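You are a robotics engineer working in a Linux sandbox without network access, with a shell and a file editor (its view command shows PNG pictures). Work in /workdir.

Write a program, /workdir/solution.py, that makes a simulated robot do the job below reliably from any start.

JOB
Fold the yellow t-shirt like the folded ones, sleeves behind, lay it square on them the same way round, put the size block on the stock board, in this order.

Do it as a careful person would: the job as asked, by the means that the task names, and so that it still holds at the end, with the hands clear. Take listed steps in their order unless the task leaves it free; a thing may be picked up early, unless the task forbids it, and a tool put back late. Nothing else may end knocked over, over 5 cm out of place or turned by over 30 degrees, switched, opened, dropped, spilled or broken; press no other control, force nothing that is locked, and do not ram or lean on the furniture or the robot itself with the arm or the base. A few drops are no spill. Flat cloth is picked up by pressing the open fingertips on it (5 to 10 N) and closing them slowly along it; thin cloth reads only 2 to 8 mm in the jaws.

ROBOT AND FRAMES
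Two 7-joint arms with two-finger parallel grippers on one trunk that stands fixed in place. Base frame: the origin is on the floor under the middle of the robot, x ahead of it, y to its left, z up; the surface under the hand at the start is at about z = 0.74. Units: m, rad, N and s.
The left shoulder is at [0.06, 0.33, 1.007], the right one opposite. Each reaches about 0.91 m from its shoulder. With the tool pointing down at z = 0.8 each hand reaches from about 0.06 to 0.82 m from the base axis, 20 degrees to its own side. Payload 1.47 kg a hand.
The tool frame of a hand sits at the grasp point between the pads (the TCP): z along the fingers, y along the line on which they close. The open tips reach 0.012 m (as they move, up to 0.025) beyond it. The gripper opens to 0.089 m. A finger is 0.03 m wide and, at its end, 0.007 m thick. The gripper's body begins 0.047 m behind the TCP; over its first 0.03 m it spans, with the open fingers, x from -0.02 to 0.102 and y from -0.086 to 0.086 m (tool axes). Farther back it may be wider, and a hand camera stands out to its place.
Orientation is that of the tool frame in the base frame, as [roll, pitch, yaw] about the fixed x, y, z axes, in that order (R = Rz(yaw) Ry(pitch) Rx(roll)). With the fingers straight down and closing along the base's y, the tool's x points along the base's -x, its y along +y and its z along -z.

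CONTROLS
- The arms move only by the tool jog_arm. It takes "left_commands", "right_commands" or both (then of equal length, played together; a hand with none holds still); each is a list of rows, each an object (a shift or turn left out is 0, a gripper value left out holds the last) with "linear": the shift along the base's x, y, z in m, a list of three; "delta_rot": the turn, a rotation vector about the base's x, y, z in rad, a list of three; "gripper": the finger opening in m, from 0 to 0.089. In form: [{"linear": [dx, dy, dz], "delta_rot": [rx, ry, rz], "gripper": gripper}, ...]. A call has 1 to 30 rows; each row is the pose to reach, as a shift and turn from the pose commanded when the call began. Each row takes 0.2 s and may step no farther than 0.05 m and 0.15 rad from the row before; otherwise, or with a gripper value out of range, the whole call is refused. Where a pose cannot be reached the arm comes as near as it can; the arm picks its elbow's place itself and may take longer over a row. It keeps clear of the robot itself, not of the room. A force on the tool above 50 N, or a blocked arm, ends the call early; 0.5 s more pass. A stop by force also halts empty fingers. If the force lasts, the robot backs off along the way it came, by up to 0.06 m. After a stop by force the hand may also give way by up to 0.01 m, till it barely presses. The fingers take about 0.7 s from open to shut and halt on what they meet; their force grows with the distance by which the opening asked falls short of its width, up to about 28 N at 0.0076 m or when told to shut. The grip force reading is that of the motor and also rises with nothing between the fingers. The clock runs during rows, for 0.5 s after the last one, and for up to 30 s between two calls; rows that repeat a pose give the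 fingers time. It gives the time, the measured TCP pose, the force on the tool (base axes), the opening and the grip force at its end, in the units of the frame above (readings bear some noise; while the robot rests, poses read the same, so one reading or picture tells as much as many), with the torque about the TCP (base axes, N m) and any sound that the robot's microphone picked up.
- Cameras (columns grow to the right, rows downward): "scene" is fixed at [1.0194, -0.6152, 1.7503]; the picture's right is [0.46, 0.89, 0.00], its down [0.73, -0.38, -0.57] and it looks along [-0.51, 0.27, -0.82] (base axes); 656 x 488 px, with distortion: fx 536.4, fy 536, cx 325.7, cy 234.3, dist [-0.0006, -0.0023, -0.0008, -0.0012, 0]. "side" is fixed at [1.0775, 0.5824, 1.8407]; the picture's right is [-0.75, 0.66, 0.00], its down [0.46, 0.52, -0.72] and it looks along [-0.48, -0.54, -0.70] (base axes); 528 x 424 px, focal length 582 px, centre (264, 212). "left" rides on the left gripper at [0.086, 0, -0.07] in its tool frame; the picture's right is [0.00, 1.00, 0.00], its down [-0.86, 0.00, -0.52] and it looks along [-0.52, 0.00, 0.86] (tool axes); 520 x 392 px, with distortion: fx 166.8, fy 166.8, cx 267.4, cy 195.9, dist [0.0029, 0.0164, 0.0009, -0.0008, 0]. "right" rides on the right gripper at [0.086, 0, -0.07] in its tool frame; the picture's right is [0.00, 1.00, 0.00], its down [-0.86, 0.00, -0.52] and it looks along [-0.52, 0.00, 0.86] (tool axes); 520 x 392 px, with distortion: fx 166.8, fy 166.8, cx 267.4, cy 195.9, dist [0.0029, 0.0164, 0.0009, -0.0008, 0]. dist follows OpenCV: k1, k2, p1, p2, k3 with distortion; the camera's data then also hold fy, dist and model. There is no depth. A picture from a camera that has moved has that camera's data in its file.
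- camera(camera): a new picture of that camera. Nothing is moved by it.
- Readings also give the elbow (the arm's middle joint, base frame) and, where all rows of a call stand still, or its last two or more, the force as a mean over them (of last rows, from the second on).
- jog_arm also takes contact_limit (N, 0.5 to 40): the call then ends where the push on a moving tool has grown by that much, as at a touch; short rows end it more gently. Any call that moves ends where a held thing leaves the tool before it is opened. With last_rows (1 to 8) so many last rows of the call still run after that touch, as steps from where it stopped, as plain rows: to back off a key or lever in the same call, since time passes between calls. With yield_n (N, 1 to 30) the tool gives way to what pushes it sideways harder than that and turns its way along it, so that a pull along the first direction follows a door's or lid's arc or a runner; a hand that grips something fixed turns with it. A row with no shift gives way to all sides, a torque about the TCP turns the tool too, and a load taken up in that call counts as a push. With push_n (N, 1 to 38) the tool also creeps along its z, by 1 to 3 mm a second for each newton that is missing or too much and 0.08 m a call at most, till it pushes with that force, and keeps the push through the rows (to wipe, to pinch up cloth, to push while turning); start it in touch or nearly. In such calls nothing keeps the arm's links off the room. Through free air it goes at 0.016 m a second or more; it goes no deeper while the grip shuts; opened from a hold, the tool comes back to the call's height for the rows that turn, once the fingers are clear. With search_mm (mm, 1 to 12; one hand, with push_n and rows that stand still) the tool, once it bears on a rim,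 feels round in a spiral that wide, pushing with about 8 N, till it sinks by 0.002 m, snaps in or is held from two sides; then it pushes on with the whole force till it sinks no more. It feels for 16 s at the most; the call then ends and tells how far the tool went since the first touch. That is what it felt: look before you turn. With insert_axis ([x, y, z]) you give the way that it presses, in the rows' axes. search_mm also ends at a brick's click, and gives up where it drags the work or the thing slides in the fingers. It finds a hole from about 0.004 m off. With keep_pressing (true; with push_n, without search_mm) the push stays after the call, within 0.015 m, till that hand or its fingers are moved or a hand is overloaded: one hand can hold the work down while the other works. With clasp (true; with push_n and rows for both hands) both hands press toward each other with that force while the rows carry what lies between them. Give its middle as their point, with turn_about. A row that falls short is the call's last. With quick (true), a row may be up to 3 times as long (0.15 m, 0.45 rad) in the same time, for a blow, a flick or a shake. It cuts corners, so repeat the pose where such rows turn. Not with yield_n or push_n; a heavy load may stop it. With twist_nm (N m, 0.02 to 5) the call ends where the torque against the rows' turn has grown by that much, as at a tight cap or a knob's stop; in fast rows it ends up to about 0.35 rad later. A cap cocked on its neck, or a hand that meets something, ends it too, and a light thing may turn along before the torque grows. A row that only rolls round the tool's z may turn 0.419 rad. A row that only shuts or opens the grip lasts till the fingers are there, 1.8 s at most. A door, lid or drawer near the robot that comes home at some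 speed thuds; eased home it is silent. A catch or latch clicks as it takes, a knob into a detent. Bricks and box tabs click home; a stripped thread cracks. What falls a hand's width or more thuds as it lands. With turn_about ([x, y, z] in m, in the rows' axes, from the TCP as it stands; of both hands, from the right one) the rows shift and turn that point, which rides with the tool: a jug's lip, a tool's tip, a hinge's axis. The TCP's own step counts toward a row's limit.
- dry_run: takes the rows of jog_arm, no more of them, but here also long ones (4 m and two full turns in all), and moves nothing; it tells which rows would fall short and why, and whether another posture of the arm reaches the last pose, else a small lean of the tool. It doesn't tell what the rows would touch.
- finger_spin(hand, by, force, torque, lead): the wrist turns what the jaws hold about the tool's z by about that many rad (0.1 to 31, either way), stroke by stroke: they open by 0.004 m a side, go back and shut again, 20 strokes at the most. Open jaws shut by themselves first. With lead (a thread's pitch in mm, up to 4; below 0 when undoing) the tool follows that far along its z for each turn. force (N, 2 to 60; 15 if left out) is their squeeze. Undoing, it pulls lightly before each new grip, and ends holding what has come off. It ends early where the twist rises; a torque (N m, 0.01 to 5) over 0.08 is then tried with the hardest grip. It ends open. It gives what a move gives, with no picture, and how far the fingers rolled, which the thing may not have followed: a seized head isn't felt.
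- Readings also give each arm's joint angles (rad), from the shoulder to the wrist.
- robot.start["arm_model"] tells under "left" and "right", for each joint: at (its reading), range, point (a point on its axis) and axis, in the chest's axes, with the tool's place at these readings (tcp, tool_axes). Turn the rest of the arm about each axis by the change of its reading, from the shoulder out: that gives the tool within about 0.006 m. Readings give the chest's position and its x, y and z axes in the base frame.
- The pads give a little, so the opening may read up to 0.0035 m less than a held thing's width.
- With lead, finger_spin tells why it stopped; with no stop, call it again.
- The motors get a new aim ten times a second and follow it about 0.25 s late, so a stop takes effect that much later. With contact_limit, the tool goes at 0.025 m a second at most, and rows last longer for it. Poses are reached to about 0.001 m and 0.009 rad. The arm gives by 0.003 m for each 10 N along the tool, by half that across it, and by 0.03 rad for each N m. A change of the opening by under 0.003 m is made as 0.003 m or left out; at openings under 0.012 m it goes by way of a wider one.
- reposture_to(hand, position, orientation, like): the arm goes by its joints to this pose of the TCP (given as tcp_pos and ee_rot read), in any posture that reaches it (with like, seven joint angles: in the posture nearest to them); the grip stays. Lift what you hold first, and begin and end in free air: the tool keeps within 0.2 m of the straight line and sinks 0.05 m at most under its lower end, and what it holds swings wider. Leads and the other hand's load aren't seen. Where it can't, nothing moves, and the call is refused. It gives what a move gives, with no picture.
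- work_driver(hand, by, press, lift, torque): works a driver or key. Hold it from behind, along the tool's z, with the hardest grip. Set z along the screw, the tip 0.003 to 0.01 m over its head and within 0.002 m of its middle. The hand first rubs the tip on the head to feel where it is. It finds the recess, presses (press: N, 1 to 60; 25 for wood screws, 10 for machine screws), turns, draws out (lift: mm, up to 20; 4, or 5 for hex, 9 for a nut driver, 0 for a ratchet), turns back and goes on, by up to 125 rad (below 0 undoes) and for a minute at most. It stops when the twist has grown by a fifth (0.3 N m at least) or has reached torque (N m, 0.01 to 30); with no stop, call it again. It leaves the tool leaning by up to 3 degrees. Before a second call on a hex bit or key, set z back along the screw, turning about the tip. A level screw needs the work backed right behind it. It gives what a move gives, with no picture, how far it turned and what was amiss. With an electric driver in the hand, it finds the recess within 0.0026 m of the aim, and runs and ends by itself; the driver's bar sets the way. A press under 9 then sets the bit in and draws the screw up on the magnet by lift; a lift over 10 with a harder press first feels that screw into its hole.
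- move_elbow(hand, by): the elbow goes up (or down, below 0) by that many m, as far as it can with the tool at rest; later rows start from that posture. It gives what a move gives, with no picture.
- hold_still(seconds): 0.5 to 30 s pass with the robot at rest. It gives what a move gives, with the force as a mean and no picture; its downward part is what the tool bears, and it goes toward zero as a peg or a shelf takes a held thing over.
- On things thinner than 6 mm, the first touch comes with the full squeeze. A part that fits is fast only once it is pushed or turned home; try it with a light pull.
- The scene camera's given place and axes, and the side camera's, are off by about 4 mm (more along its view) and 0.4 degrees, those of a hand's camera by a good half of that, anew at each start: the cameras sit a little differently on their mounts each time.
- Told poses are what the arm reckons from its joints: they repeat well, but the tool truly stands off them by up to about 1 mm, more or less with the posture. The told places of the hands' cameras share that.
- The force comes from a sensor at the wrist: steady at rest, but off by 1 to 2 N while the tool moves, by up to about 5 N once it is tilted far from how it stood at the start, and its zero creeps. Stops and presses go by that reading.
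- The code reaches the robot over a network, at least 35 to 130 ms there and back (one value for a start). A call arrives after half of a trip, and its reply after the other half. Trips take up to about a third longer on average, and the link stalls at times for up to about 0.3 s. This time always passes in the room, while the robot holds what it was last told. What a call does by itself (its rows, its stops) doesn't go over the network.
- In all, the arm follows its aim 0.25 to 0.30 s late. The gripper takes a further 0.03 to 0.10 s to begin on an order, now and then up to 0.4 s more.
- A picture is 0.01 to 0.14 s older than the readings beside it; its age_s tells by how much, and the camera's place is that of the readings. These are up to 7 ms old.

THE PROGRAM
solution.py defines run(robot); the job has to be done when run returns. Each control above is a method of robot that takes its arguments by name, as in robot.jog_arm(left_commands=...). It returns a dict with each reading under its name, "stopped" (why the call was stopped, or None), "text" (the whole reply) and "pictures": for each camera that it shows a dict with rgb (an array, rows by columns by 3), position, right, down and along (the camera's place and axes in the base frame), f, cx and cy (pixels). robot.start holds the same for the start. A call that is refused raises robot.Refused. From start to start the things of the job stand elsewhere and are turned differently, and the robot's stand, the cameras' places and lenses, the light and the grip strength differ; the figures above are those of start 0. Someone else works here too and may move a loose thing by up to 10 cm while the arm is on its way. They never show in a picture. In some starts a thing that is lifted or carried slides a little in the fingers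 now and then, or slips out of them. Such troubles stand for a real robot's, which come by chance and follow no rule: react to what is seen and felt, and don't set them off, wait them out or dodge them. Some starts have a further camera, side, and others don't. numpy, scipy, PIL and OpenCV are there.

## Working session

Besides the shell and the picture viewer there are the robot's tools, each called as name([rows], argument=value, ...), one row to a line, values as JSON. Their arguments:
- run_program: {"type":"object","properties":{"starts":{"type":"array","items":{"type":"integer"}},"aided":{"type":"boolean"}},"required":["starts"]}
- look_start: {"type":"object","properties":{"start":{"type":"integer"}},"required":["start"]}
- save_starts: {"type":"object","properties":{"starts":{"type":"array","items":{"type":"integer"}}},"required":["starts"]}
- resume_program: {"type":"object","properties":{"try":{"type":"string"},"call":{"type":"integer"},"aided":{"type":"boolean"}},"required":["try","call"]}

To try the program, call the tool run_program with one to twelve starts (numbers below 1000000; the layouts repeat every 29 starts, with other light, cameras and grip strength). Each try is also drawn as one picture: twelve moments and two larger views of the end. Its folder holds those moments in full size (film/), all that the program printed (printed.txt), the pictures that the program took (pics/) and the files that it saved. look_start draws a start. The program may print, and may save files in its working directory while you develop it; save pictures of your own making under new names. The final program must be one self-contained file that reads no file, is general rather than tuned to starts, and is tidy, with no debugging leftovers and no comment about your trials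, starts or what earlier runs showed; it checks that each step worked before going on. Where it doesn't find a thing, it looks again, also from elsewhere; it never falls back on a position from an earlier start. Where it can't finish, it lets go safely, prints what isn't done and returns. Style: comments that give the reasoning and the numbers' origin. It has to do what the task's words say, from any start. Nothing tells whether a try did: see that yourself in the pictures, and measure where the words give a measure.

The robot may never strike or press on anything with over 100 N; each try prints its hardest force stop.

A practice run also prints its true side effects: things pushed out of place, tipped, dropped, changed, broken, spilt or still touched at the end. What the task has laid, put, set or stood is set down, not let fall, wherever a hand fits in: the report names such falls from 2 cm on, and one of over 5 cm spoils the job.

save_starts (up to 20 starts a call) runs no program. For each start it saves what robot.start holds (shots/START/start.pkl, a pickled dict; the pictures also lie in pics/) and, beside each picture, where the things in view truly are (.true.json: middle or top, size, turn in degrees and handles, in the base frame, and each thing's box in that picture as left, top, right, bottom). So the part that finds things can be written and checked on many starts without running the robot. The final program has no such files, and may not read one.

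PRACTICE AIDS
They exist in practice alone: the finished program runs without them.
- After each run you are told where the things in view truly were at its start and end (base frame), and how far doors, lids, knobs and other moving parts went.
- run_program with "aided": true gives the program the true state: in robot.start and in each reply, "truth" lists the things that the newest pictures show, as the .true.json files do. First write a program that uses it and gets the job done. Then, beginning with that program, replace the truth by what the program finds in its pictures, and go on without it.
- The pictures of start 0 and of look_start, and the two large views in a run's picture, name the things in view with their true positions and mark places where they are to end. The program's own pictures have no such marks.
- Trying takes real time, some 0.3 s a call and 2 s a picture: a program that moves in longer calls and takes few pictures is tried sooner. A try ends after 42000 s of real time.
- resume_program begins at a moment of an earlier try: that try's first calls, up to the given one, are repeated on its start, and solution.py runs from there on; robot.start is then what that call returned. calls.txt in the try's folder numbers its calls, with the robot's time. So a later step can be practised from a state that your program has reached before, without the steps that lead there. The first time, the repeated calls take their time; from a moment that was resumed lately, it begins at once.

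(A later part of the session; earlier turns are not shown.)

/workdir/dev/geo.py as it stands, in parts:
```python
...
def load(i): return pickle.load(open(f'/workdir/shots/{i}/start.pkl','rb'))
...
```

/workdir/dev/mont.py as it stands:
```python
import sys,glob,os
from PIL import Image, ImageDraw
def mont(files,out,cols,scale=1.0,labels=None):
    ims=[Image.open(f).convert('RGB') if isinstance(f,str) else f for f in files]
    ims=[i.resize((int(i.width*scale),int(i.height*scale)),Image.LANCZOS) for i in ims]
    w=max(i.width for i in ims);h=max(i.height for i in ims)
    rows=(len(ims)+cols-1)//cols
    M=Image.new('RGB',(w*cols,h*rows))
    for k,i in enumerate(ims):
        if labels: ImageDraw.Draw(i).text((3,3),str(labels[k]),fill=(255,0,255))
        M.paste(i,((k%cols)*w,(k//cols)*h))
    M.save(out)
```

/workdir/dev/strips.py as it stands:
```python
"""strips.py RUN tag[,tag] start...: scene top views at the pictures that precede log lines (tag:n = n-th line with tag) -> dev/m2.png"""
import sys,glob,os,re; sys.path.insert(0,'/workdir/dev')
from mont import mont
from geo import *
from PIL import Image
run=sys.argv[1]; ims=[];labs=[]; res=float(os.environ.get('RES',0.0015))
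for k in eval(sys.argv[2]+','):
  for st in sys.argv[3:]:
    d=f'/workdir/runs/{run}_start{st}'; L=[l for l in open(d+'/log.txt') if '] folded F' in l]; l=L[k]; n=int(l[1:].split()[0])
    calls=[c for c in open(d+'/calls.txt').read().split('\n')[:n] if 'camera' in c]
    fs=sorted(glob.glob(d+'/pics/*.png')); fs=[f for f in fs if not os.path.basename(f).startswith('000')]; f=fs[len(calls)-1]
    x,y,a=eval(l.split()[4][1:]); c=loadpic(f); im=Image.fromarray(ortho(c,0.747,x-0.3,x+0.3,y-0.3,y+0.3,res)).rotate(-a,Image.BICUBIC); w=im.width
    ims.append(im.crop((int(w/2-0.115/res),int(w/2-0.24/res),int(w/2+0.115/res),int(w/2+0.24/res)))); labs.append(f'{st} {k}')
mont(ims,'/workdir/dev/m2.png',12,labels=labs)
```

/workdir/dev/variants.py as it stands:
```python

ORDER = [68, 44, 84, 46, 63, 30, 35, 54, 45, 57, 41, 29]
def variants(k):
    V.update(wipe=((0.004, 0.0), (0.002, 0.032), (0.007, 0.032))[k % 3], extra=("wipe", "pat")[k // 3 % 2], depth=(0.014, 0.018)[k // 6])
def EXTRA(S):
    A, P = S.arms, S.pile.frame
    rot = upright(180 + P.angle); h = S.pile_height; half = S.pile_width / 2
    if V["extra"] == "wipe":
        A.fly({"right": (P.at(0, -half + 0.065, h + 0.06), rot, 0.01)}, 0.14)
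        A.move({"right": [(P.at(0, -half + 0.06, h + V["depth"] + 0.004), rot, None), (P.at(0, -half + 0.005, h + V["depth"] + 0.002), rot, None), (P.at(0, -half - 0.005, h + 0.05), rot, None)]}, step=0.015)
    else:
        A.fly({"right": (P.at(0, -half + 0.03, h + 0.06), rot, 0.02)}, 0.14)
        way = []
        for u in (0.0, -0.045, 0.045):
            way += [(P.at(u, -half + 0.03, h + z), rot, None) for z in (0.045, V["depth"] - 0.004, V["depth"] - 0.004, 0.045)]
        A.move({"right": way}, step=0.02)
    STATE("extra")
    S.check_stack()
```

View /workdir/dev/m2.png

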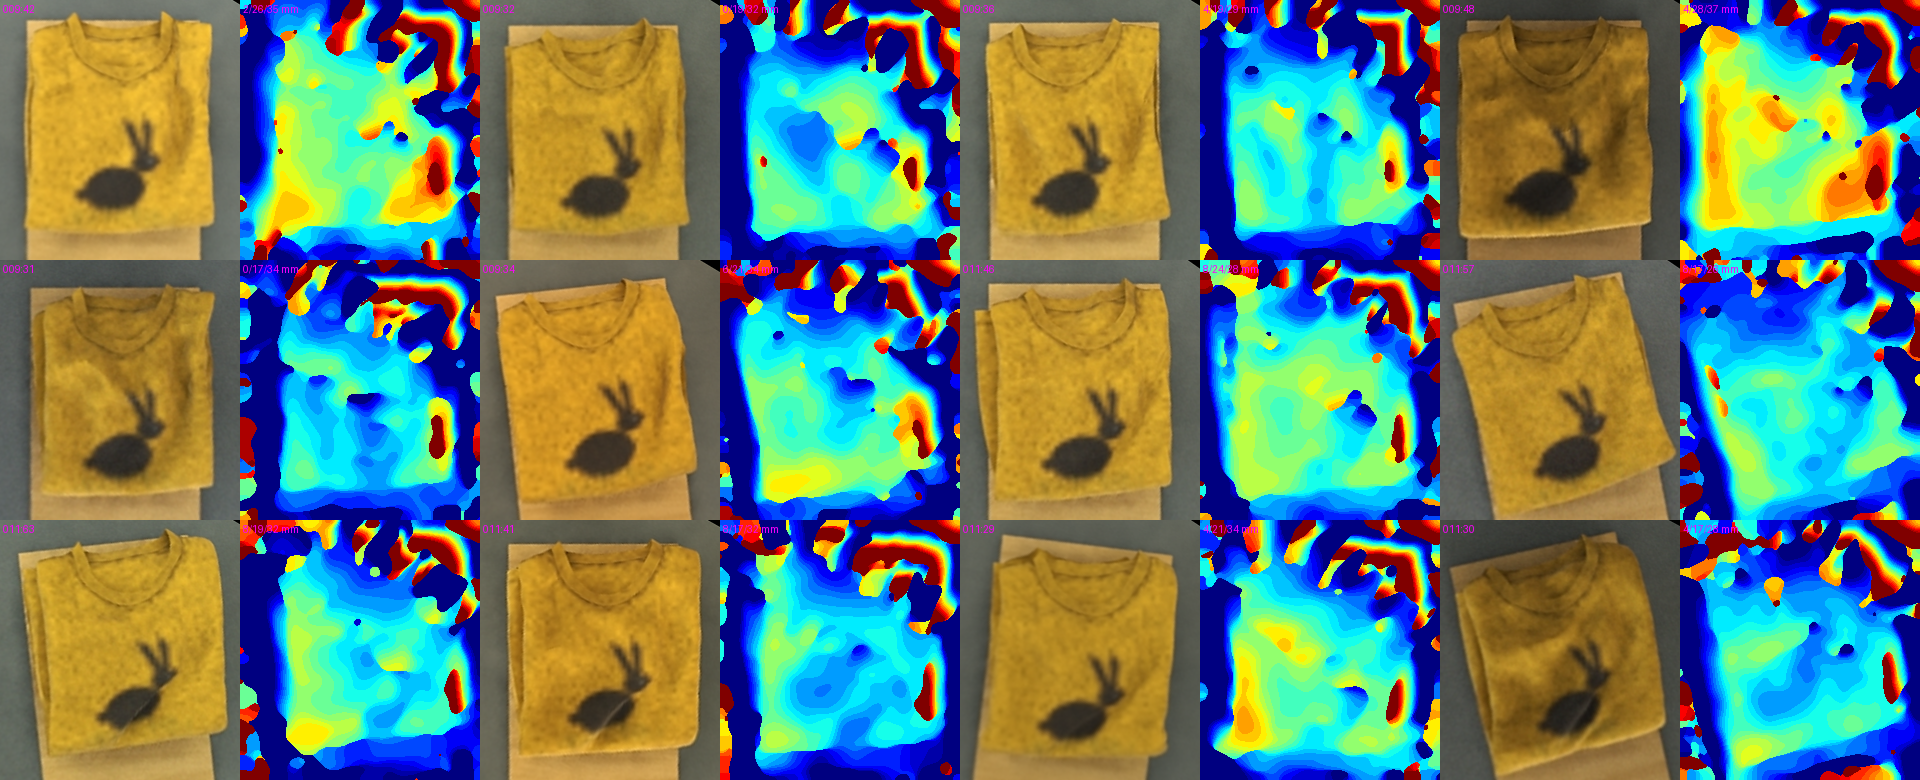

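```bash
cd /workdir; grep -B3 -A2 "ASTRAY" runs/011_start45/log.txt | grep -v "   match" | cut -c1-170; n=$(grep ASTRAY runs/011_start45/log.txt | head -1 | sed 's/\[\([0-9]*\).*/\1/'); grep -E "^($((n-2))|$((n-1))|$n|$((n+1))) " runs/011_start45/joints.txt; head -8 runs/011_start30/joints.txt; python3 -c "
import sys; sys.path.insert(0,'dev')
from geo import *
import numpy as np
for i in list(range(29))+list(range(100,120)):
    S=load(i); q=S['right_joint angles']; 
    if i<12 or abs(q[6])>2.6: print(i,np.round(S['right_tcp_pos'],2),np.round(q,1),np.round(S['left_tcp_pos'],2),np.round(S['left_joint angles'],1))
print(S['arm_model']['right']['range'])
"; grep -h "STOP\|block gripped" runs/011_start{46,63,35,29}/log.txt | cut -c1-130
```

```text
[6 10s] touched 0.0457 l [0.36,-0.002,0.92] F[0, 0, 0] w0.0887 r [0.629,-0.676,0.786] F[0, 0, 0] w0.0301
[9 14s] pile F(0.614,-0.700,16.2) 0.223 0.183
[9 14s] stroke 1 [235.0,45.0] 0.049
[13 24s] ASTRAY left [0.602,-0.131,0.797] [0.597,-0.129,0.786] []
[15 26s] stroke 1 [225.0,45.0] 0.000
11 l [0.721,-0.117,0.75] y121 [0.5, 1.3, 0.2, 0.7, -0.0, 0.8, -0.5] r [0.521,-0.353,0.745] y149 [-0.9, 0.5, 0.8, 2.2, -0.6, 0.6, 0.9]
12 l [0.61,-0.133,0.746] y166 [0.9, 0.9, -0.3, 1.5, 0.0, 0.5, 0.6] r [0.629,-0.434,0.743] y194 [-0.8, 0.8, 0.8, 1.7, -0.7, 0.9, 0.0]
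13 l [0.605,-0.131,0.765] y166 [0.9, 0.8, -0.3, 1.5, 0.0, 0.5, 0.6] r [0.628,-0.433,0.769] y194 [-0.9, 0.8, 0.8, 1.7, -0.7, 0.9, -0.0]
14 l [0.36,-0.13,0.92] y166 [1.1, 0.3, -0.1, 1.7, 0.0, 1.1, 0.7] r [0.36,-0.433,0.921] y194 [-1.2, -0.7, 0.8, 2.6, 0.5, 1.2, -1.0]
1 l [0.359,0.003,0.92] y0 [0.4, -0.1, 0.5, 2.2, 0.0, 1.0, -2.3] r [0.362,-0.289,1.07] y0 [1.0, -0.8, -0.6, 2.2, -0.4, 1.6, -2.6]
5 l [0.36,0.003,0.92] y0 [0.4, -0.1, 0.5, 2.2, 0.0, 1.0, -2.3] r [0.46,-0.404,0.996] y49 [2.3, -1.9, -0.5, 2.0, -1.5, 2.7, -3.1]
6 l [0.36,0.038,0.93] y0 [0.3, -0.2, 0.4, 2.3, 0.1, 1.0, -2.4] r [0.46,-0.404,0.996] y49 [2.3, -1.9, -0.5, 2.0, -1.5, 2.7, -3.1]
7 l [0.36,0.038,0.93] y0 [0.3, -0.2, 0.4, 2.3, 0.1, 1.0, -2.4] r [0.46,-0.405,0.997] y49 [2.3, -1.9, -0.5, 2.0, -1.5, 2.7, -3.1]
9 l [0.36,0.038,0.93] y0 [0.3, -0.2, 0.4, 2.3, 0.1, 1.0, -2.4] r [0.67,-0.643,0.852] y152 [-0.5, 0.9, 0.1, 1.0, -0.1, 1.2, 0.0]
10 l [0.36,0.038,0.93] y0 [0.3, -0.2, 0.4, 2.3, 0.1, 1.0, -2.4] r [0.67,-0.643,0.785] y152 [-0.5, 0.9, 0.1, 1.1, -0.1, 1.1, 0.0]
11 l [0.36,0.038,0.93] y0 [0.3, -0.2, 0.4, 2.3, 0.1, 1.0, -2.4] r [0.669,-0.643,0.835] y152 [-0.5, 0.9, 0.1, 1.0, -0.1, 1.2, 0.0]
12 l [0.36,0.038,0.93] y0 [0.3, -0.2, 0.4, 2.3, 0.1, 1.0, -2.4] r [0.612,-0.613,0.981] y152 [-0.5, 0.3, 0.1, 1.6, -0.0, 1.0, 0.0]
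0 [ 0.34 -0.43  1.02] [-1.1 -0.8  0.6  2.4  0.4  1.4  2.4] [0.39 0.03 1.08] [ 0.6 -0.1  0.1  1.8  0.   1.4 -2.4]
1 [ 0.41 -0.37  1.08] [-1.2 -0.6  0.7  2.1  0.4  1.6  2.6] [ 0.46 -0.02  1.  ] [ 0.5  0.2  0.2  1.7 -0.   1.2 -2.4]
2 [ 0.42 -0.35  1.04] [-1.  -0.6  0.7  2.2  0.4  1.4  2.7] [0.45 0.1  1.05] [ 0.5 -0.1  0.   1.9  0.   1.3 -2.6]
3 [ 0.44 -0.46  1.  ] [-1.3 -0.4  0.8  2.2  0.3  1.2  2.6] [ 0.46 -0.01  1.05] [ 0.4  0.2  0.3  1.6 -0.   1.4 -2.4]
4 [ 0.37 -0.44  1.08] [-1.1 -0.6  0.5  2.2  0.3  1.5  2.5] [ 0.39 -0.03  1.08] [ 0.6  0.   0.2  1.7 -0.   1.4 -2.3]
5 [ 0.45 -0.44  1.04] [-1.2 -0.4  0.8  2.1  0.3  1.3  2.6] [0.52 0.03 1.01] [ 0.2  0.3  0.5  1.6 -0.1  1.3 -2.5]
6 [ 0.42 -0.32  1.03] [-1.1 -0.7  0.9  2.2  0.5  1.4  2.7] [ 0.55 -0.01  0.99] [ 0.3  0.4  0.4  1.4 -0.2  1.3 -2.4]
7 [ 0.42 -0.51  1.  ] [-1.3 -0.3  0.7  2.2  0.2  1.2  2.5] [ 0.52 -0.    1.02] [ 0.3  0.3  0.4  1.5 -0.1  1.4 -2.4]
8 [ 0.44 -0.42  0.99] [-1.2 -0.4  0.8  2.2  0.3  1.2  2.6] [ 0.55 -0.02  0.98] [ 0.3  0.4  0.4  1.4 -0.2  1.3 -2.4]
9 [ 0.43 -0.48  1.08] [-1.1 -0.4  0.6  2.   0.2  1.4  2.6] [0.46 0.01 1.08] [ 0.4  0.1  0.3  1.6 -0.   1.4 -2.5]
10 [ 0.45 -0.49  1.01] [-1.2 -0.3  0.7  2.1  0.2  1.2  2.6] [ 0.46 -0.06  0.99] [ 0.7  0.3  0.1  1.6 -0.   1.2 -2.3]
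11 [ 0.44 -0.47  0.99] [-1.3 -0.4  0.8  2.2  0.3  1.2  2.5] [0.46 0.01 1.01] [ 0.4  0.1  0.3  1.8 -0.   1.2 -2.4]
12 [ 0.42 -0.36  1.02] [-1.  -0.6  0.7  2.3  0.4  1.4  2.7] [0.46 0.   1.01] [ 0.5  0.1  0.2  1.7 -0.   1.3 -2.4]
16 [ 0.46 -0.44  1.  ] [-1.3 -0.3  0.9  2.1  0.3  1.2  2.6] [ 0.54 -0.    1.  ] [ 0.3  0.4  0.4  1.4 -0.2  1.3 -2.4]
21 [ 0.46 -0.45  0.99] [-1.3 -0.3  0.9  2.2  0.3  1.2  2.6] [0.55 0.01 0.99] [ 0.2  0.4  0.5  1.5 -0.2  1.3 -2.4]
23 [ 0.46 -0.45  1.  ] [-1.3 -0.3  0.9  2.2  0.3  1.2  2.6] [ 0.46 -0.04  1.  ] [ 0.7  0.2  0.1  1.6 -0.   1.3 -2.4]
103 [ 0.4  -0.36  1.05] [-1.  -0.7  0.7  2.2  0.4  1.5  2.7] [ 0.46 -0.01  1.04] [ 0.4  0.2  0.3  1.6 -0.1  1.3 -2.4]
108 [ 0.44 -0.4   1.07] [-1.1 -0.4  0.7  2.1  0.3  1.4  2.7] [0.39 0.03 1.05] [ 0.6 -0.1  0.2  1.9  0.   1.3 -2.4]
109 [ 0.46 -0.48  1.03] [-1.2 -0.2  0.7  2.   0.2  1.3  2.6] [0.55 0.01 0.99] [ 0.2  0.4  0.5  1.5 -0.2  1.3 -2.4]
112 [ 0.43 -0.29  1.04] [ 1.1 -0.6 -0.8  2.2 -0.4  1.4 -2.7] [0.46 0.04 1.01] [ 0.4  0.1  0.2  1.8 -0.   1.2 -2.5]
117 [ 0.49 -0.38  0.98] [ 1.4 -0.6 -1.2  2.1 -0.6  1.3 -2.8] [0.46 0.   1.05] [ 0.5  0.1  0.2  1.6 -0.   1.4 -2.4]
118 [ 0.46 -0.42  1.  ] [-1.2 -0.4  0.8  2.2  0.3  1.2  2.7] [0.46 0.05 1.02] [ 0.5  0.   0.1  1.9 -0.   1.3 -2.5]
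119 [ 0.45 -0.46  0.98] [-1.3 -0.3  0.9  2.2  0.3  1.1  2.6] [ 0.46 -0.01  1.02] [ 0.4  0.2  0.3  1.7 -0.   1.3 -2.4]
[[-3.05433, 3.05433], [-2.02458, 2.05949], [-3.05433, 3.05433], [-0.05236, 3.15905], [-3.05433, 3.05433], [-1.65806, 3.10669], [-3.05433, 3.05433]]
[6 10s] STOP stopped in row 19 (right hand): the force on the tool changed by as much as was asked; the commanded pose now 
[95 162s] block gripped l [0.33,0.363,0.96] F[0, 0, 0] w0.0199 r [0.503,0.114,0.749] F[0, 0, 0] w0.0499
[96 166s] STOP stopped in row 21 (right hand): the held thing left the tool; the commanded pose is now the measured one
[109 185s] block gripped l [0.33,0.362,0.96] F[0, 0, 0] w0.0199 r [0.46,-0.571,0.748] F[0, 0, 0] w0.0300
[111 191s] STOP stopped in row 5 (right hand): the force on the tool changed by as much as was asked; the commanded pose now l
[6 10s] STOP stopped in row 18 (right hand): the force on the tool changed by as much as was asked; the commanded pose now 
[95 168s] block gripped l [0.33,0.363,0.961] F[0, 0, 1] w0.0200 r [0.545,0.135,0.748] F[0, 0, 0] w0.0300
[96 170s] STOP stopped in row 9 (right hand): the held thing left the tool; the commanded pose is now the measured one
[106 183s] block gripped l [0.33,0.363,0.961] F[0, 0, 0] w0.0200 r [0.513,-0.022,0.75] F[0, 0, 0] w0.0300
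[108 190s] STOP stopped in row 6 (right hand): the force on the tool changed by as much as was asked; the commanded pose now l
[6 9s] STOP stopped in row 18 (right hand): the force on the tool changed by as much as was asked; the commanded pose now 
[92 160s] block gripped l [0.33,0.363,0.96] F[0, 0, 1] w0.0196 r [0.559,0.154,0.749] F[0, 0, 0] w0.0000
[102 173s] block gripped l [0.33,0.363,0.96] F[0, 0, 1] w0.0196 r [0.618,0.157,0.747] F[0, 0, 0] w0.0500
[104 180s] STOP stopped in row 6 (right hand): the force on the tool changed by as much as was asked; the commanded pose now l
[6 9s] STOP stopped in row 18 (right hand): the force on the tool changed by as much as was asked; the commanded pose now 
[100 177s] block gripped l [0.33,0.363,0.959] F[0, 0, 0] w0.0194 r [0.498,0.145,0.749] F[0, 0, 0] w0.0500
[102 183s] STOP stopped in row 5 (right hand): the force on the tool changed by as much as was asked; the commanded pose now l
```

```bash
cd /workdir; python3 dev/strips.py 009 0,2 42 32 36 48 40 47 55 39 31 34 49 50; cat runs/011_start*/joints.txt | python3 -c "
import sys,re,numpy as np
out={'l':[],'r':[]}
for l in sys.stdin:
    A=[np.array(eval(x)) for x in re.findall(r'\[[^\]]*\]',l)]
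    for h,p,q,sy,m in(('l',A[0],A[1],0.33,-1),('r',A[2],A[3],-0.33,1)): out[h].append(q[0]-m*np.arctan2(p[1]-sy,p[0]-0.06))
for h in out: print(h,np.round(np.percentile(out[h],[0,1,10,50,90,99,100]),2))
"; grep -c REPOST runs/011_start*/log.txt | tr '\n' ' '
```

```text
l [-0.61 -0.51 -0.26  0.17  1.12  1.23  1.23]
r [-2.47 -2.16 -0.89 -0.37  0.11  0.6   2.49]
runs/011_start29/log.txt:1 runs/011_start30/log.txt:1 runs/011_start35/log.txt:0 runs/011_start41/log.txt:1 runs/011_start44/log.txt:0 runs/011_start45/log.txt:1 runs/011_start46/log.txt:2 runs/011_start54/log.txt:1 runs/011_start57/log.txt:1 runs/011_start63/log.txt:1 runs/011_start68/log.txt:1 runs/011_start84/log.txt:1 
```

View /workdir/dev/m2.png

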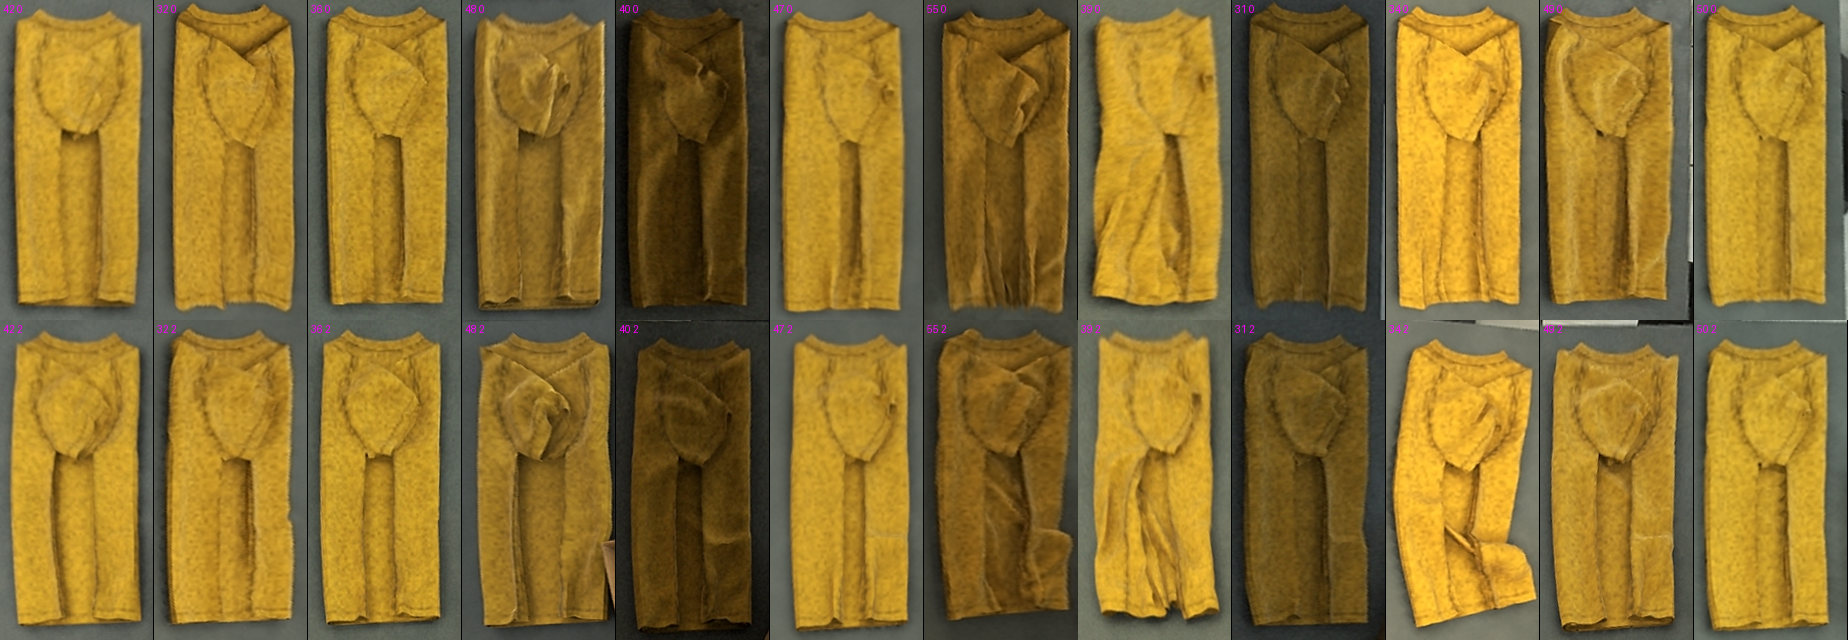

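```bash
cd /workdir/dev; wc -l core.py steps.py devtail.py variants.py; cat build.sh; cat core.py
```

```text
  548 core.py
  589 steps.py
   42 devtail.py
   18 variants.py
 1197 total
#!/bin/sh
# build.sh [final]
cd /workdir
if [ "$1" = final ]; then cat dev/core.py dev/steps.py | grep -v '#DEV$' > solution.py
else cat dev/core.py dev/steps.py dev/devtail.py dev/variants.py > solution.py; fi
"""Folds the yellow t-shirt, lays it on the folded ones and puts the size block on the stock board.

The shirt lies face down. A fold only comes out straight when two hands carry the cloth side by
side, toward the robot or away from it, so the shirt is turned on the table between the folds:

  1. turn it until its collar points to the right;
  2. fold the near side and then the far side, each with its sleeve, onto its back;
  3. turn the strip until its collar points at the robot;
  4. fold the shoulders over onto the hem: the front is now on top, the collar at the far end;
  5. draw the bundle up onto the pile by its right edge;
  6. set the block down on the free end of the board.

Lengths are in m, angles in degrees; a height counts from the table top.
"""
from collections import namedtuple
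from itertools import product

import cv2
import numpy as np
from scipy.spatial import cKDTree
from scipy.spatial.transform import Rotation

HANDS = ("left", "right")
UP = np.array([0.0, 0.0, 1.0])
TABLE = 0.74            # z of the table top, as given
HALF_FINGER = 0.015     # a finger is 0.03 wide
NEAREST = 0.24          # least x for low fingertips: the robot's foot plate ends at 0.2
TOLERANCE = 0.025       # what the job allows in size and at the edges

# Heights of the shirt as it lies loose, and of the block. They choose the plane on which a
# picture is laid out and the point from which the fingers feel their way down.
OPEN, STRIP, BUNDLE, BLOCK = 0.003, 0.006, 0.012, 0.022

# The arm's links, from arm_model. The wrist is the point where the forearm's joints meet.
UPPER_ARM, FOREARM, FOREARM_KINK = 0.298, 0.351, 12.7
WRIST_TO_TIPS, WRIST_OFFSET = 0.272, 0.076
REACH = (0.17, 0.64)    # shoulder to wrist: from the elbow's stop to 9 mm short of a straight arm


class GiveUp(Exception):
    """A step cannot be finished."""


# ---------------------------------------------------------------------------- geometry

def heading(deg):
    return np.array([np.cos(np.radians(deg)), np.sin(np.radians(deg)), 0.0])


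def angle_of(v):
    return float(np.degrees(np.arctan2(v[1], v[0])))


def wrap(deg):
    return (deg + 180.0) % 360.0 - 180.0


def on_table(point):
    return np.array([point[0], point[1], TABLE])


def apart(a, b):
    """The distance between two points as seen from above."""
    return float(np.hypot(a[0] - b[0], a[1] - b[1]))


def turn(axis, deg):
    return Rotation.from_rotvec(np.asarray(axis, float) * np.radians(deg)).as_matrix()


def leaning(toward, deg):
    """The turn that makes fingers that hang down point by deg toward a level direction."""
    return turn(np.cross(-UP, toward), deg)


def upright(yaw):
    """Fingers down. At yaw 0 or 180 they close along y, at 90 or 270 along x."""
    return turn(UP, yaw) @ np.diag([-1.0, 1.0, -1.0])


def yaw_of(rot):
    """The tool's yaw without its lean, in -20..340: the last joint's stop lies near that seam."""
    swing = Rotation.align_vectors([-UP], [rot[:, 2]])[0].as_matrix()
    return (angle_of(-(swing @ rot)[:, 0]) + 20.0) % 360.0 - 20.0


def tip_length(opening):
    """How far the fingertips stand beyond the TCP: they swing on an arc from 0.012 to 0.025."""
    return np.interp(opening, [0, 0.03, 0.05, 0.07, 0.089], [0.025, 0.0245, 0.0225, 0.018, 0.012])


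def tip_drop(rot):
    """How far the low corner of a leaning fingertip lies under its middle."""
    return HALF_FINGER * abs(rot[2, 0])


class Frame:
    """A level frame on the table: u along a thing (to a shirt's collar), v to the left of that."""

    def __init__(self, origin, angle):
        self.origin, self.angle = on_table(origin), float(angle)
        self.u, self.v = heading(angle), heading(angle + 90.0)

    def at(self, u, v, height=0.0):
        return self.origin + u * self.u + v * self.v + height * UP

    def local(self, points):
        d = np.asarray(points)[..., :2] - self.origin[:2]
        return np.stack([d @ self.u[:2], d @ self.v[:2]], -1)

    def shifted(self, shift):
        return Frame(self.origin + shift, self.angle)

    def toward(self, other, share):
        return Frame(self.origin + share * (other.origin - self.origin),
                     self.angle + share * wrap(other.angle - self.angle))


# ------------------------------------------------------------------------------ vision

def project(cam, points):
    """The pixels of points, with OpenCV's lens model; what is behind or beside falls far outside."""
    d = np.asarray(points, float) - cam["position"]
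    depth = np.maximum(d @ cam["along"], 1e-3)
    x, y = np.clip(d @ cam["right"] / depth, -3, 3), np.clip(d @ cam["down"] / depth, -3, 3)
    k1, k2, p1, p2, k3 = cam.get("dist", np.zeros(5))
    r2 = x * x + y * y
    gain = 1 + r2 * (k1 + r2 * (k2 + r2 * k3))
    xd = x * gain + 2 * p1 * x * y + p2 * (r2 + 2 * x * x)
    yd = y * gain + p1 * (r2 + 2 * y * y) + 2 * p2 * x * y
    return np.stack([cam["cx"] + cam["f"] * xd, cam["cy"] + cam.get("fy", cam["f"]) * yd], -1)


def grown(mask, size):
    return cv2.dilate(mask.astype(np.uint8), np.ones((size, size))) > 0


def despeckled(mask):
    return cv2.morphologyEx(mask.astype(np.uint8), cv2.MORPH_OPEN, np.ones((3, 3))) > 0


# points fill a patch and holes are those of another colour (a print). The outline runs round it;
# edge is the part of that which borders on the table, so that no arm hides anything there.
# It counts as whole if the picture's rim cuts off no more than the tip of a corner.
Patch = namedtuple("Patch", "points holes outline edge area whole")

# A folded shirt or the pile: the frame in its middle, its length, its widths along it, its patch.
Folded = namedtuple("Folded", "frame length widths patch")


class TopView:
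    """A picture laid out on a level plane, as seen from above, and sorted by colour."""

    def __init__(self, cam, height, centre, half, step=0.001):
        self.step = step
        axes = [np.arange(c - h, c + h, step) for c, h in zip(centre[:2], np.broadcast_to(half, 2))]
        self.xy = np.stack(np.meshgrid(*axes, indexing="ij"), -1)
        plane = np.dstack([self.xy, np.full(self.xy.shape[:2], TABLE + height)])
        px = project(cam, plane).astype(np.float32)
        rows, cols = cam["rgb"].shape[:2]
        self.seen = ((px >= 1) & (px <= (cols - 2, rows - 2))).all(2)
        smooth = cv2.GaussianBlur(cam["rgb"].astype(np.float32), (0, 0), 0.7) + 1
        self.rgb = cv2.remap(smooth, px[..., 0], px[..., 1], cv2.INTER_LINEAR,
                             borderMode=cv2.BORDER_REPLICATE)
        self.sort_colours()

    def sort_colours(self):
        # The table is grey, so dividing by its colour takes out the light and the camera's cast.
        # Blue over green is then about 0.3 on the cloth, 0.6 on wood and 1 on the table, and green
        # over red about 0.7 on cloth and wood and 0.3 on the block. The limits lie in between.
        rgb = self.rgb
        plain = self.seen & (rgb.min(2) > 0.68 * rgb.max(2)) & (rgb.min(2) > 40)
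        grey = np.median(rgb[plain], 0) if plain.sum() > 200 else np.full(3, 100.0)
        r, g, b = np.moveaxis(rgb / grey, 2, 0)
        yellowish = self.seen & (g > 0.55 * r)
        self.table = self.seen & (b > 0.75 * r) & (g > 0.4) & (g < 1.55)
        # A blurred edge is halfway to its neighbour's colour, which differs for table and wood.
        core = despeckled(yellowish & (b < 0.44 * g))
        halfway = np.where(grown(self.table, 9), 0.57, 0.5)
        self.cloth = core | (grown(core, 5) & yellowish & (b < halfway * g))
        self.wood = despeckled(yellowish & (b < 0.7 * r) & (g > 0.5) & ~self.cloth)
        self.red = despeckled(self.seen & (g < 0.48 * r) & (b < 0.48 * r) & (r > 0.35))

    def patches(self, mask, least_area, gap=5):
        """Each connected patch of a mask, the largest first. Gaps of so many cells are bridged."""
        shut = cv2.morphologyEx(mask.astype(np.uint8), cv2.MORPH_CLOSE, np.ones((gap, gap)))
        contours = cv2.findContours(shut, cv2.RETR_EXTERNAL, cv2.CHAIN_APPROX_NONE)[0]
        in_view = cv2.erode(self.seen.astype(np.uint8), np.ones((5, 5)), borderValue=0) > 0
        clear = in_view & grown(self.table, 9)
        found = []
        for contour in sorted(contours, key=cv2.contourArea, reverse=True):
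            area = cv2.contourArea(contour) * self.step ** 2
            if area > least_area:
                inside = cv2.drawContours(np.zeros_like(shut), [contour], 0, 1, -1) > 0
                rim = contour[:, 0, 1], contour[:, 0, 0]
                found.append(Patch(self.xy[inside], self.xy[inside & (shut == 0)], self.xy[rim],
                                   self.xy[rim][clear[rim]], area, in_view[rim].mean() > 0.96))
        return found

    def cloth_at(self, place, least_area=0.01, whole=False):
        """The nearest patch of cloth within 0.1 of a place (as far as a thing is moved), or None."""
        def distance(patch):
            return np.linalg.norm(patch.points - place[:2], axis=1).min()

        patch = min(self.patches(self.cloth, least_area), key=distance, default=None)
        return patch if patch and distance(patch) < 0.1 and (patch.whole or not whole) else None

    def near_edge(self, before, y):
        """x of the table's edge: the last long line across the robot's front short of x = before."""
        xs, cols = self.xy[2:-2, 0, 0], abs(self.xy[0, :, 1] - y) < 0.4
        jump = np.median(np.abs(np.log(self.rgb[4:, cols] / self.rgb[:-4, cols])).sum(2), 1)
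        lines = xs[(jump > 0.5) & (xs < before + 0.02) & (jump >= np.roll(jump, 1))]
        return lines.max() if len(lines) else before


def match(outline, edge, frame, turning=True):
    """Lays an outline (u, v) on the edge points seen, starting from frame, and gives its frame.

    Points farther off than a scale that shrinks to two pixels count less and less, so that
    creases and whatever else lies beside the shirt do not pull the fit.
    """
    tree = cKDTree(outline)
    along = np.roll(outline, -3, 0) - np.roll(outline, 3, 0)
    normals = along[:, ::-1] * (1, -1) / (np.linalg.norm(along, axis=1, keepdims=True) + 1e-9)
    for scale in np.geomspace(0.05, 0.004, 20):
        points = frame.local(edge)
        gaps, nearest = tree.query(points)
        normal, weight = normals[nearest], 1 / (1 + (gaps / scale) ** 2)
        rows = np.c_[normal, turning * (points[:, 0] * normal[:, 1] - points[:, 1] * normal[:, 0])]
        misses = ((points - outline[nearest]) * normal).sum(1)
        du, dv, spin = np.linalg.lstsq(rows * weight[:, None], misses * weight, rcond=1e-3)[0]
        frame = Frame(frame.at(du, dv), frame.angle + np.degrees(spin))
    LOG("   match", frame, len(gaps), np.percentile(gaps, [50, 90, 100]))  #DEV
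    return frame


def corner(points, direction):
    """The corner of a patch in a direction: the mean of its outermost 1.5 mm."""
    reach = points @ direction / np.linalg.norm(direction)
    return points[reach > reach.max() - 0.0015].mean(0)


def sides(frame, points, lo, hi):
    """Rows of (u, v of the right edge, v of the left edge) for twelve slices across a patch."""
    u, v = frame.local(points).T
    cuts = np.linspace(lo, hi, 13)
    slices = [((a + b) / 2, v[(u >= a) & (u < b)]) for a, b in zip(cuts, cuts[1:])]
    return np.array([(middle, s.min(), s.max()) for middle, s in slices if len(s)])


def square_up(patch, angle, span=(0.1, 0.85)):
    """Measures a patch whose two sides run about along angle, over that span of its length."""
    frame = Frame(patch.points.mean(0), angle)
    for _ in range(3):
        u = frame.local(patch.points)[:, 0]
        edges = sides(frame, patch.points, *(u.min() + np.ptp(u) * np.array(span)))
        slope, offset = np.polyfit(edges[:, 0], edges[:, 1:].mean(1), 1)
        frame = Frame(frame.at((u.min() + u.max()) / 2, offset), frame.angle + angle_of((1, slope)))
    return Folded(frame, np.ptp(frame.local(patch.points)[:, 0]), edges[:, 2] - edges[:, 1], patch)


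def open_shirt(patch):
    """The frame and the length of a shirt that lies open."""
    centre = patch.points.mean(0)
    sample = patch.points[::7] - centre

    def cells(points):
        return tuple((points / 0.005 + 100).astype(int).clip(0, 199).T)

    covered = np.zeros((200, 200), bool)
    covered[cells(patch.points - centre)] = True

    def symmetry(angle):
        across = heading(angle + 90)[:2]
        return covered[cells(sample - 2 * np.outer(sample @ across, across))].mean()

    # The axis is the line of symmetry, and the widest part, the sleeves, is at the collar's end.
    angle = max(np.arange(0.0, 180.0, 2.0), key=symmetry)
    u, v = Frame(centre, angle).local(patch.points).T
    if u[abs(v) > 0.85 * abs(v).max()].mean() < 0:
        angle += 180
    # The side seams are straight in the half below the sleeves.
    return square_up(patch, angle, (0.05, 0.48))[:2]


# ------------------------------------------------------------------------------ motion

class Arms:
    """Moves the hands. A pose is (point between the fingertips, rotation, opening); None holds."""

    def __init__(self, robot):
        self.robot, self.reply = robot, robot.start
        chest, model = np.array(robot.start["chest position"]), robot.start["arm_model"]
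        self.shoulder = {h: chest + model[h]["point"][0] for h in HANDS}
        self.mirror = {h: np.sign(model[h]["axis"][0][2]) for h in HANDS}
        self.opening = {h: self.width(h) for h in HANDS}

    def tcp(self, hand):
        return np.array(self.reply[hand + "_tcp_pos"])

    def rot(self, hand):
        return Rotation.from_euler("xyz", self.reply[hand + "_ee_rot"]).as_matrix()

    def width(self, hand):
        return self.reply[hand + "_width"]

    def tip(self, hand):
        return self.tcp(hand) + self.rot(hand)[:, 2] * tip_length(self.opening[hand])

    # ---- what the arms can reach

    def outward(self, hand, place):
        return heading(angle_of(place - self.shoulder[hand]))

    def pointing(self, hand, place, lean=0.0):
        """Fingers down and leant outward, the camera on their far side: the wrist's mid-range."""
        outward = self.outward(hand, place)
        return leaning(outward, lean) @ upright(180 + angle_of(outward))

    def wrist(self, hand, tip, rot):
        """The wrist as seen from the shoulder: along the fingers, and across them."""
        d = tip - WRIST_TO_TIPS * rot[:, 2] - self.shoulder[hand]
        along = d @ rot[:, 2]
        return along, np.linalg.norm(d - along * rot[:, 2]) - WRIST_OFFSET

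    def reaches(self, hand, tip, rot):
        return REACH[0] <= np.hypot(*self.wrist(hand, tip, rot)) <= REACH[1]

    def within_reach(self, hand, tip, rot):
        """rot, leant from or to the shoulder just as far as the arm needs to reach the tip."""
        toward = self.outward(hand, tip) * np.sign(np.hypot(*self.wrist(hand, tip, rot)) - REACH[0])
        for deg in range(75):
            leant = leaning(toward, deg) @ rot
            if self.reaches(hand, tip, leant):
                break
        return leant

    def wrist_bent(self, hand, tip, rot):
        """rot, leant to the shoulder until the wrist is bent by 14 degrees: straight, it flips over."""
        for deg in range(45):
            leant = leaning(-self.outward(hand, tip), deg) @ rot
            along, across = self.wrist(hand, tip, leant)
            span = np.hypot(along, across)
            cosine = (FOREARM ** 2 + span ** 2 - UPPER_ARM ** 2) / (2 * FOREARM * span)
            forearm = np.degrees(np.arccos(np.clip(cosine, -1, 1))) + FOREARM_KINK
            if angle_of((along, across)) - forearm > 14:
                break
        return leant

    def level_tips(self, hand, tip, yaw):
        """Fingers down, leant for reach. A lean along the closing line lifts one of the two
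        fingertips off the table, so it counts four times as much as one about that line."""
        for cost in range(0, 80, 2):
            for along, sx, sy in product(range(0, cost // 4 + 1, 2), (1, -1), (1, -1)):
                about = min(cost - 4 * along, 36)
                rot = upright(yaw) @ turn((0, 1, 0), sy * about) @ turn((1, 0, 0), sx * along)
                if self.reaches(hand, tip, rot):
                    return rot
        return self.within_reach(hand, tip, upright(yaw))

    def clearance(self, tips):
        """How near, seen from above, either hand's fingertips come to the other arm."""
        gaps = []
        for hand, other in (HANDS, HANDS[::-1]):
            arm, point = ((tips[h] - self.shoulder[other])[:2] for h in (other, hand))
            gaps.append(np.linalg.norm(point - arm * np.clip(point @ arm / (arm @ arm), 0, 1)))
        return min(gaps)

    # ---- moves

    def play(self, paths, **options):
        """Runs one pose a row, 30 rows a call. Gives False if a call was stopped early."""
        for first in range(0, len(next(iter(paths.values()))), 30):
            commands = {}
            ends = {}  #DEV
            for hand, path in paths.items():
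                place, rot0 = self.tcp(hand), self.rot(hand)
                rows = commands[hand + "_commands"] = []
                for tip, rot, opening in path[first:first + 30]:
                    self.opening[hand] = float(np.clip(opening, 0.0, 0.089))
                    rows.append({"linear": (tip - rot[:, 2] * tip_length(opening) - place).tolist(),
                                 "delta_rot": Rotation.from_matrix(rot @ rot0.T).as_rotvec().tolist(),
                                 "gripper": self.opening[hand]})
                ends[hand] = tip - rot[:, 2] * tip_length(opening)  #DEV
            self.reply = self.robot.jog_arm(**commands, **options)
            JOINTS(self, ends)  #DEV
            if self.reply["stopped"]:
                return False
        return True

    def move(self, ways, step=0.045, swing=0.14, **options):
        """Goes through each hand's poses together, in rows of at most step (m) and swing (rad).

        A row lasts 0.2 s, so step sets the speed; the defaults lie just under a row's limits.
        """
        paths = {h: [] for h in ways}
        last = {h: (self.tip(h), self.rot(h), self.opening[h]) for h in ways}
        for poses in zip(*ways.values()):
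            legs, count = {}, 1
            for hand, (tip, rot, opening) in zip(ways, poses):
                tip0, rot0, opening0 = last[hand]
                rot = self.within_reach(hand, tip, rot0 if rot is None else rot)
                opening = opening0 if opening is None else opening
                spin = Rotation.from_matrix(rot @ rot0.T).as_rotvec()
                # The limit holds for the TCP, which also moves as the tool turns about its tips.
                travel = (np.linalg.norm(tip - tip0) + tip_length(0) * np.linalg.norm(spin)
                          + abs(tip_length(opening) - tip_length(opening0)))
                count = max(count, int(np.ceil(max(travel / step, np.linalg.norm(spin) / swing))))
                legs[hand] = (tip0, tip - tip0, rot0, spin, opening0, opening - opening0)
                last[hand] = (tip, rot, opening)
            for hand, (tip0, shift, rot0, spin, opening0, wider) in legs.items():
                paths[hand] += [(tip0 + s * shift, Rotation.from_rotvec(s * spin).as_matrix() @ rot0,
                                 opening0 + s * wider) for s in np.arange(1, count + 1) / count]
        return self.play(paths, **options)

    def lift(self, hands, height):
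        self.move({h: [(self.tip(h) + height * UP, None, None)] for h in hands}, step=0.03)

    def touch_down(self, hand, height):
        """Lowers a hand to that height at most. Tells whether it met something on the way."""
        # 4 N is twice the force reading's error in motion.
        goal = on_table(self.tip(hand)) + height * UP
        return not self.move({hand: [(goal, None, None)]}, step=0.004, contact_limit=4)

    def crooked(self, hand):
        """Whether the elbow has swung far out of the arm's plane or the wrist has turned over."""
        joints = self.reply[hand + "_joint angles"]
        bearing = self.mirror[hand] * np.radians(angle_of(self.outward(hand, self.tcp(hand))))
        return abs(joints[0] - bearing) > 1.5 or abs(joints[4]) > 1.3 or joints[5] < 0.1

    def straighten(self, hand):
        """Brings the arm back to its plain posture, elbow up, before a joint runs into its stop."""
        # reposture_to may sink by 0.05, and the things on the table are 0.07 high at the most.
        self.lift([hand], max(TABLE + 0.16 - self.tip(hand)[2], 0))
        bearing, side = angle_of(self.outward(hand, self.tip(hand))), self.mirror[hand]
        twist = np.clip((yaw_of(self.rot(hand)) - bearing) % 360, 30, 330)
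        place = on_table(self.shoulder[hand] + 0.42 * heading(bearing)) + 0.22 * UP
        like = np.array([side * np.radians(bearing), 0, 0, 1.9, 0, 1.2, side * np.radians(180 - twist)])
        angles = Rotation.from_matrix(upright(bearing + twist)).as_euler("xyz")
        try:
            self.reply = self.robot.reposture_to(hand=hand, position=place.tolist(),
                                                 orientation=angles.tolist(), like=like.tolist())
            LOG("REPOSTURE", hand, self.reply["stopped"])  #DEV
        except self.robot.Refused:
            LOG("REPOSTURE refused", hand)  #DEV
            pass  # Nothing has moved; the flight that follows is checked in any case.

    def fly(self, goals, height=0.10):
        """Takes empty hands through free air, above the 0.05 of the bin and the pile."""
        for attempt in range(3):
            for hand in filter(self.crooked, goals):
                self.straighten(hand)
            ways = {}
            for hand, (tip, rot, opening) in goals.items():
                tip0, rot0 = self.tip(hand), self.rot(hand)
                level = max(TABLE + height, min(tip0[2], tip[2]))
                start, end = np.r_[tip0[:2], max(tip0[2], level)], np.r_[tip[:2], max(tip[2], level)]
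                # Two poses in between make the wrist turn the way round that its range allows.
                yaw0, yaw1 = yaw_of(rot0), yaw_of(rot)
                between = [(start + s * (end - start), upright(yaw0 + s * (yaw1 - yaw0)), None)
                           for s in (1 / 3, 2 / 3)]
                ways[hand] = [(start, rot0, None), *between, (end, rot, opening), (tip, rot, opening)]
            self.move(ways, step=0.08, swing=0.36, quick=True)
            if any(np.linalg.norm(self.tip(h) - goal[0]) > 0.015 for h, goal in goals.items()):
                # A hand that falls short is held off by the other arm or by a joint: make room.
                self.move({h: [(self.tip(h) + (0, side * 0.07, 0.02), None, None)]
                           for h, side in zip(HANDS, (1, -1))})
            elif attempt or not any(map(self.crooked, goals)):
                return
        raise GiveUp("a hand does not get to its place")

    def draw_back(self):
        """Takes the hands out of the scene camera's way: up, over the table's edge, 0.3 apart."""
        goals, middle = {}, np.mean([self.tip(h)[1] for h in HANDS])
        for hand, side in zip(HANDS, (1, -1)):
            tip = self.tip(hand)
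            if tip[0] > 0.40 or tip[2] < TABLE + 0.15:
                y = middle + side * max(side * (tip[1] - middle), 0.15)
                goals[hand] = (np.array([0.36, y, TABLE + 0.18]), upright(yaw_of(self.rot(hand))), None)
        if goals:
            self.fly(goals)

    def stand_aside(self, hand):
        """Parks a hand before its own shoulder, out of the other one's way."""
        place = np.array([0.33, self.shoulder[hand][1] * 1.1, TABLE + 0.22])
        self.fly({hand: (place, upright(180), None)}, 0.14)

    def retire(self):
        """Sets down whatever is still held, lets go of it and takes the hands clear."""
        for hand in HANDS:
            if self.width(hand) > self.opening[hand] + 0.001:
                self.touch_down(hand, OPEN)
                self.move({hand: [(self.tip(hand), None, self.width(hand) + 0.02)] * 3}, step=1)
        for hand in HANDS:
            self.stand_aside(hand)


class Eyes:
    """Takes the pictures. The scene camera finds things; the hands' cameras measure them closely."""

    def __init__(self, arms):
        self.arms = arms
        # The scene camera's told place is a little off, which shifts all that it sees. Each close
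        # look at a corner that it has seen too corrects this offset.
        self.offset = np.zeros(3)

    def picture(self, camera):
        return self.arms.robot.camera(camera=camera)["pictures"][camera]

    def scene(self, height):
        """All of the table that the hands reach, in cells of about one pixel."""
        cam = self.picture("scene")
        return TopView({**cam, "position": cam["position"] + self.offset}, height,
                       (0.62, -0.25), (0.42, 0.72), 0.002)

    def from_above(self, hand, place, distance):
        """A picture by a hand's camera from that far straight above a place."""
        # The camera looks 31 degrees back at the fingers. A lean of 13 puts the place midway
        # between the fingers and the picture's rim. From the open tips it sits at (0.086, 0, -0.082).
        rot = self.arms.pointing(hand, place, 13)
        self.arms.fly({hand: (place + distance * UP - rot @ (0.086, 0, -0.082), rot, 0.089)}, 0.14)
        return self.picture(hand)

    def search(self, what, height, pick, likely=None):
        """What pick finds in the scene camera's view. If nothing, a hand looks from high above:
        first at the likely place, then at one part of the table after the other."""
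        arms = self.arms
        arms.draw_back()
        found = pick(self.scene(height))
        looks = [(hand, on_table(arms.shoulder[hand] + 0.55 * heading(bearing)))
                 for hand, bearing in (("right", 5), ("right", -35), ("right", 35), ("left", -15))]
        for hand, place in looks if likely is None else [("right", likely), *looks]:
            if found is None:
                LOG("SEARCH", what, hand, place)  #DEV
                arms.stand_aside(HANDS[hand == "left"])
                found = pick(TopView(self.from_above(hand, place, 0.55), height, place, 0.45, 0.002))
                arms.stand_aside(hand)
        if found is None:
            raise GiveUp(what + " is not to be seen")
        return found

    def cloth_at(self, place, height, whole=False):
        return self.search("the shirt", height, lambda view: view.cloth_at(place, whole=whole), place)

    def close_up(self, place, height, distance):
        """The whole patch of cloth at a place as the right hand sees it, else from farther off."""
        view = TopView(self.from_above("right", place, distance), height, place, 0.25)
        return view.cloth_at(place, whole=True) or self.cloth_at(place, height, whole=True)
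```

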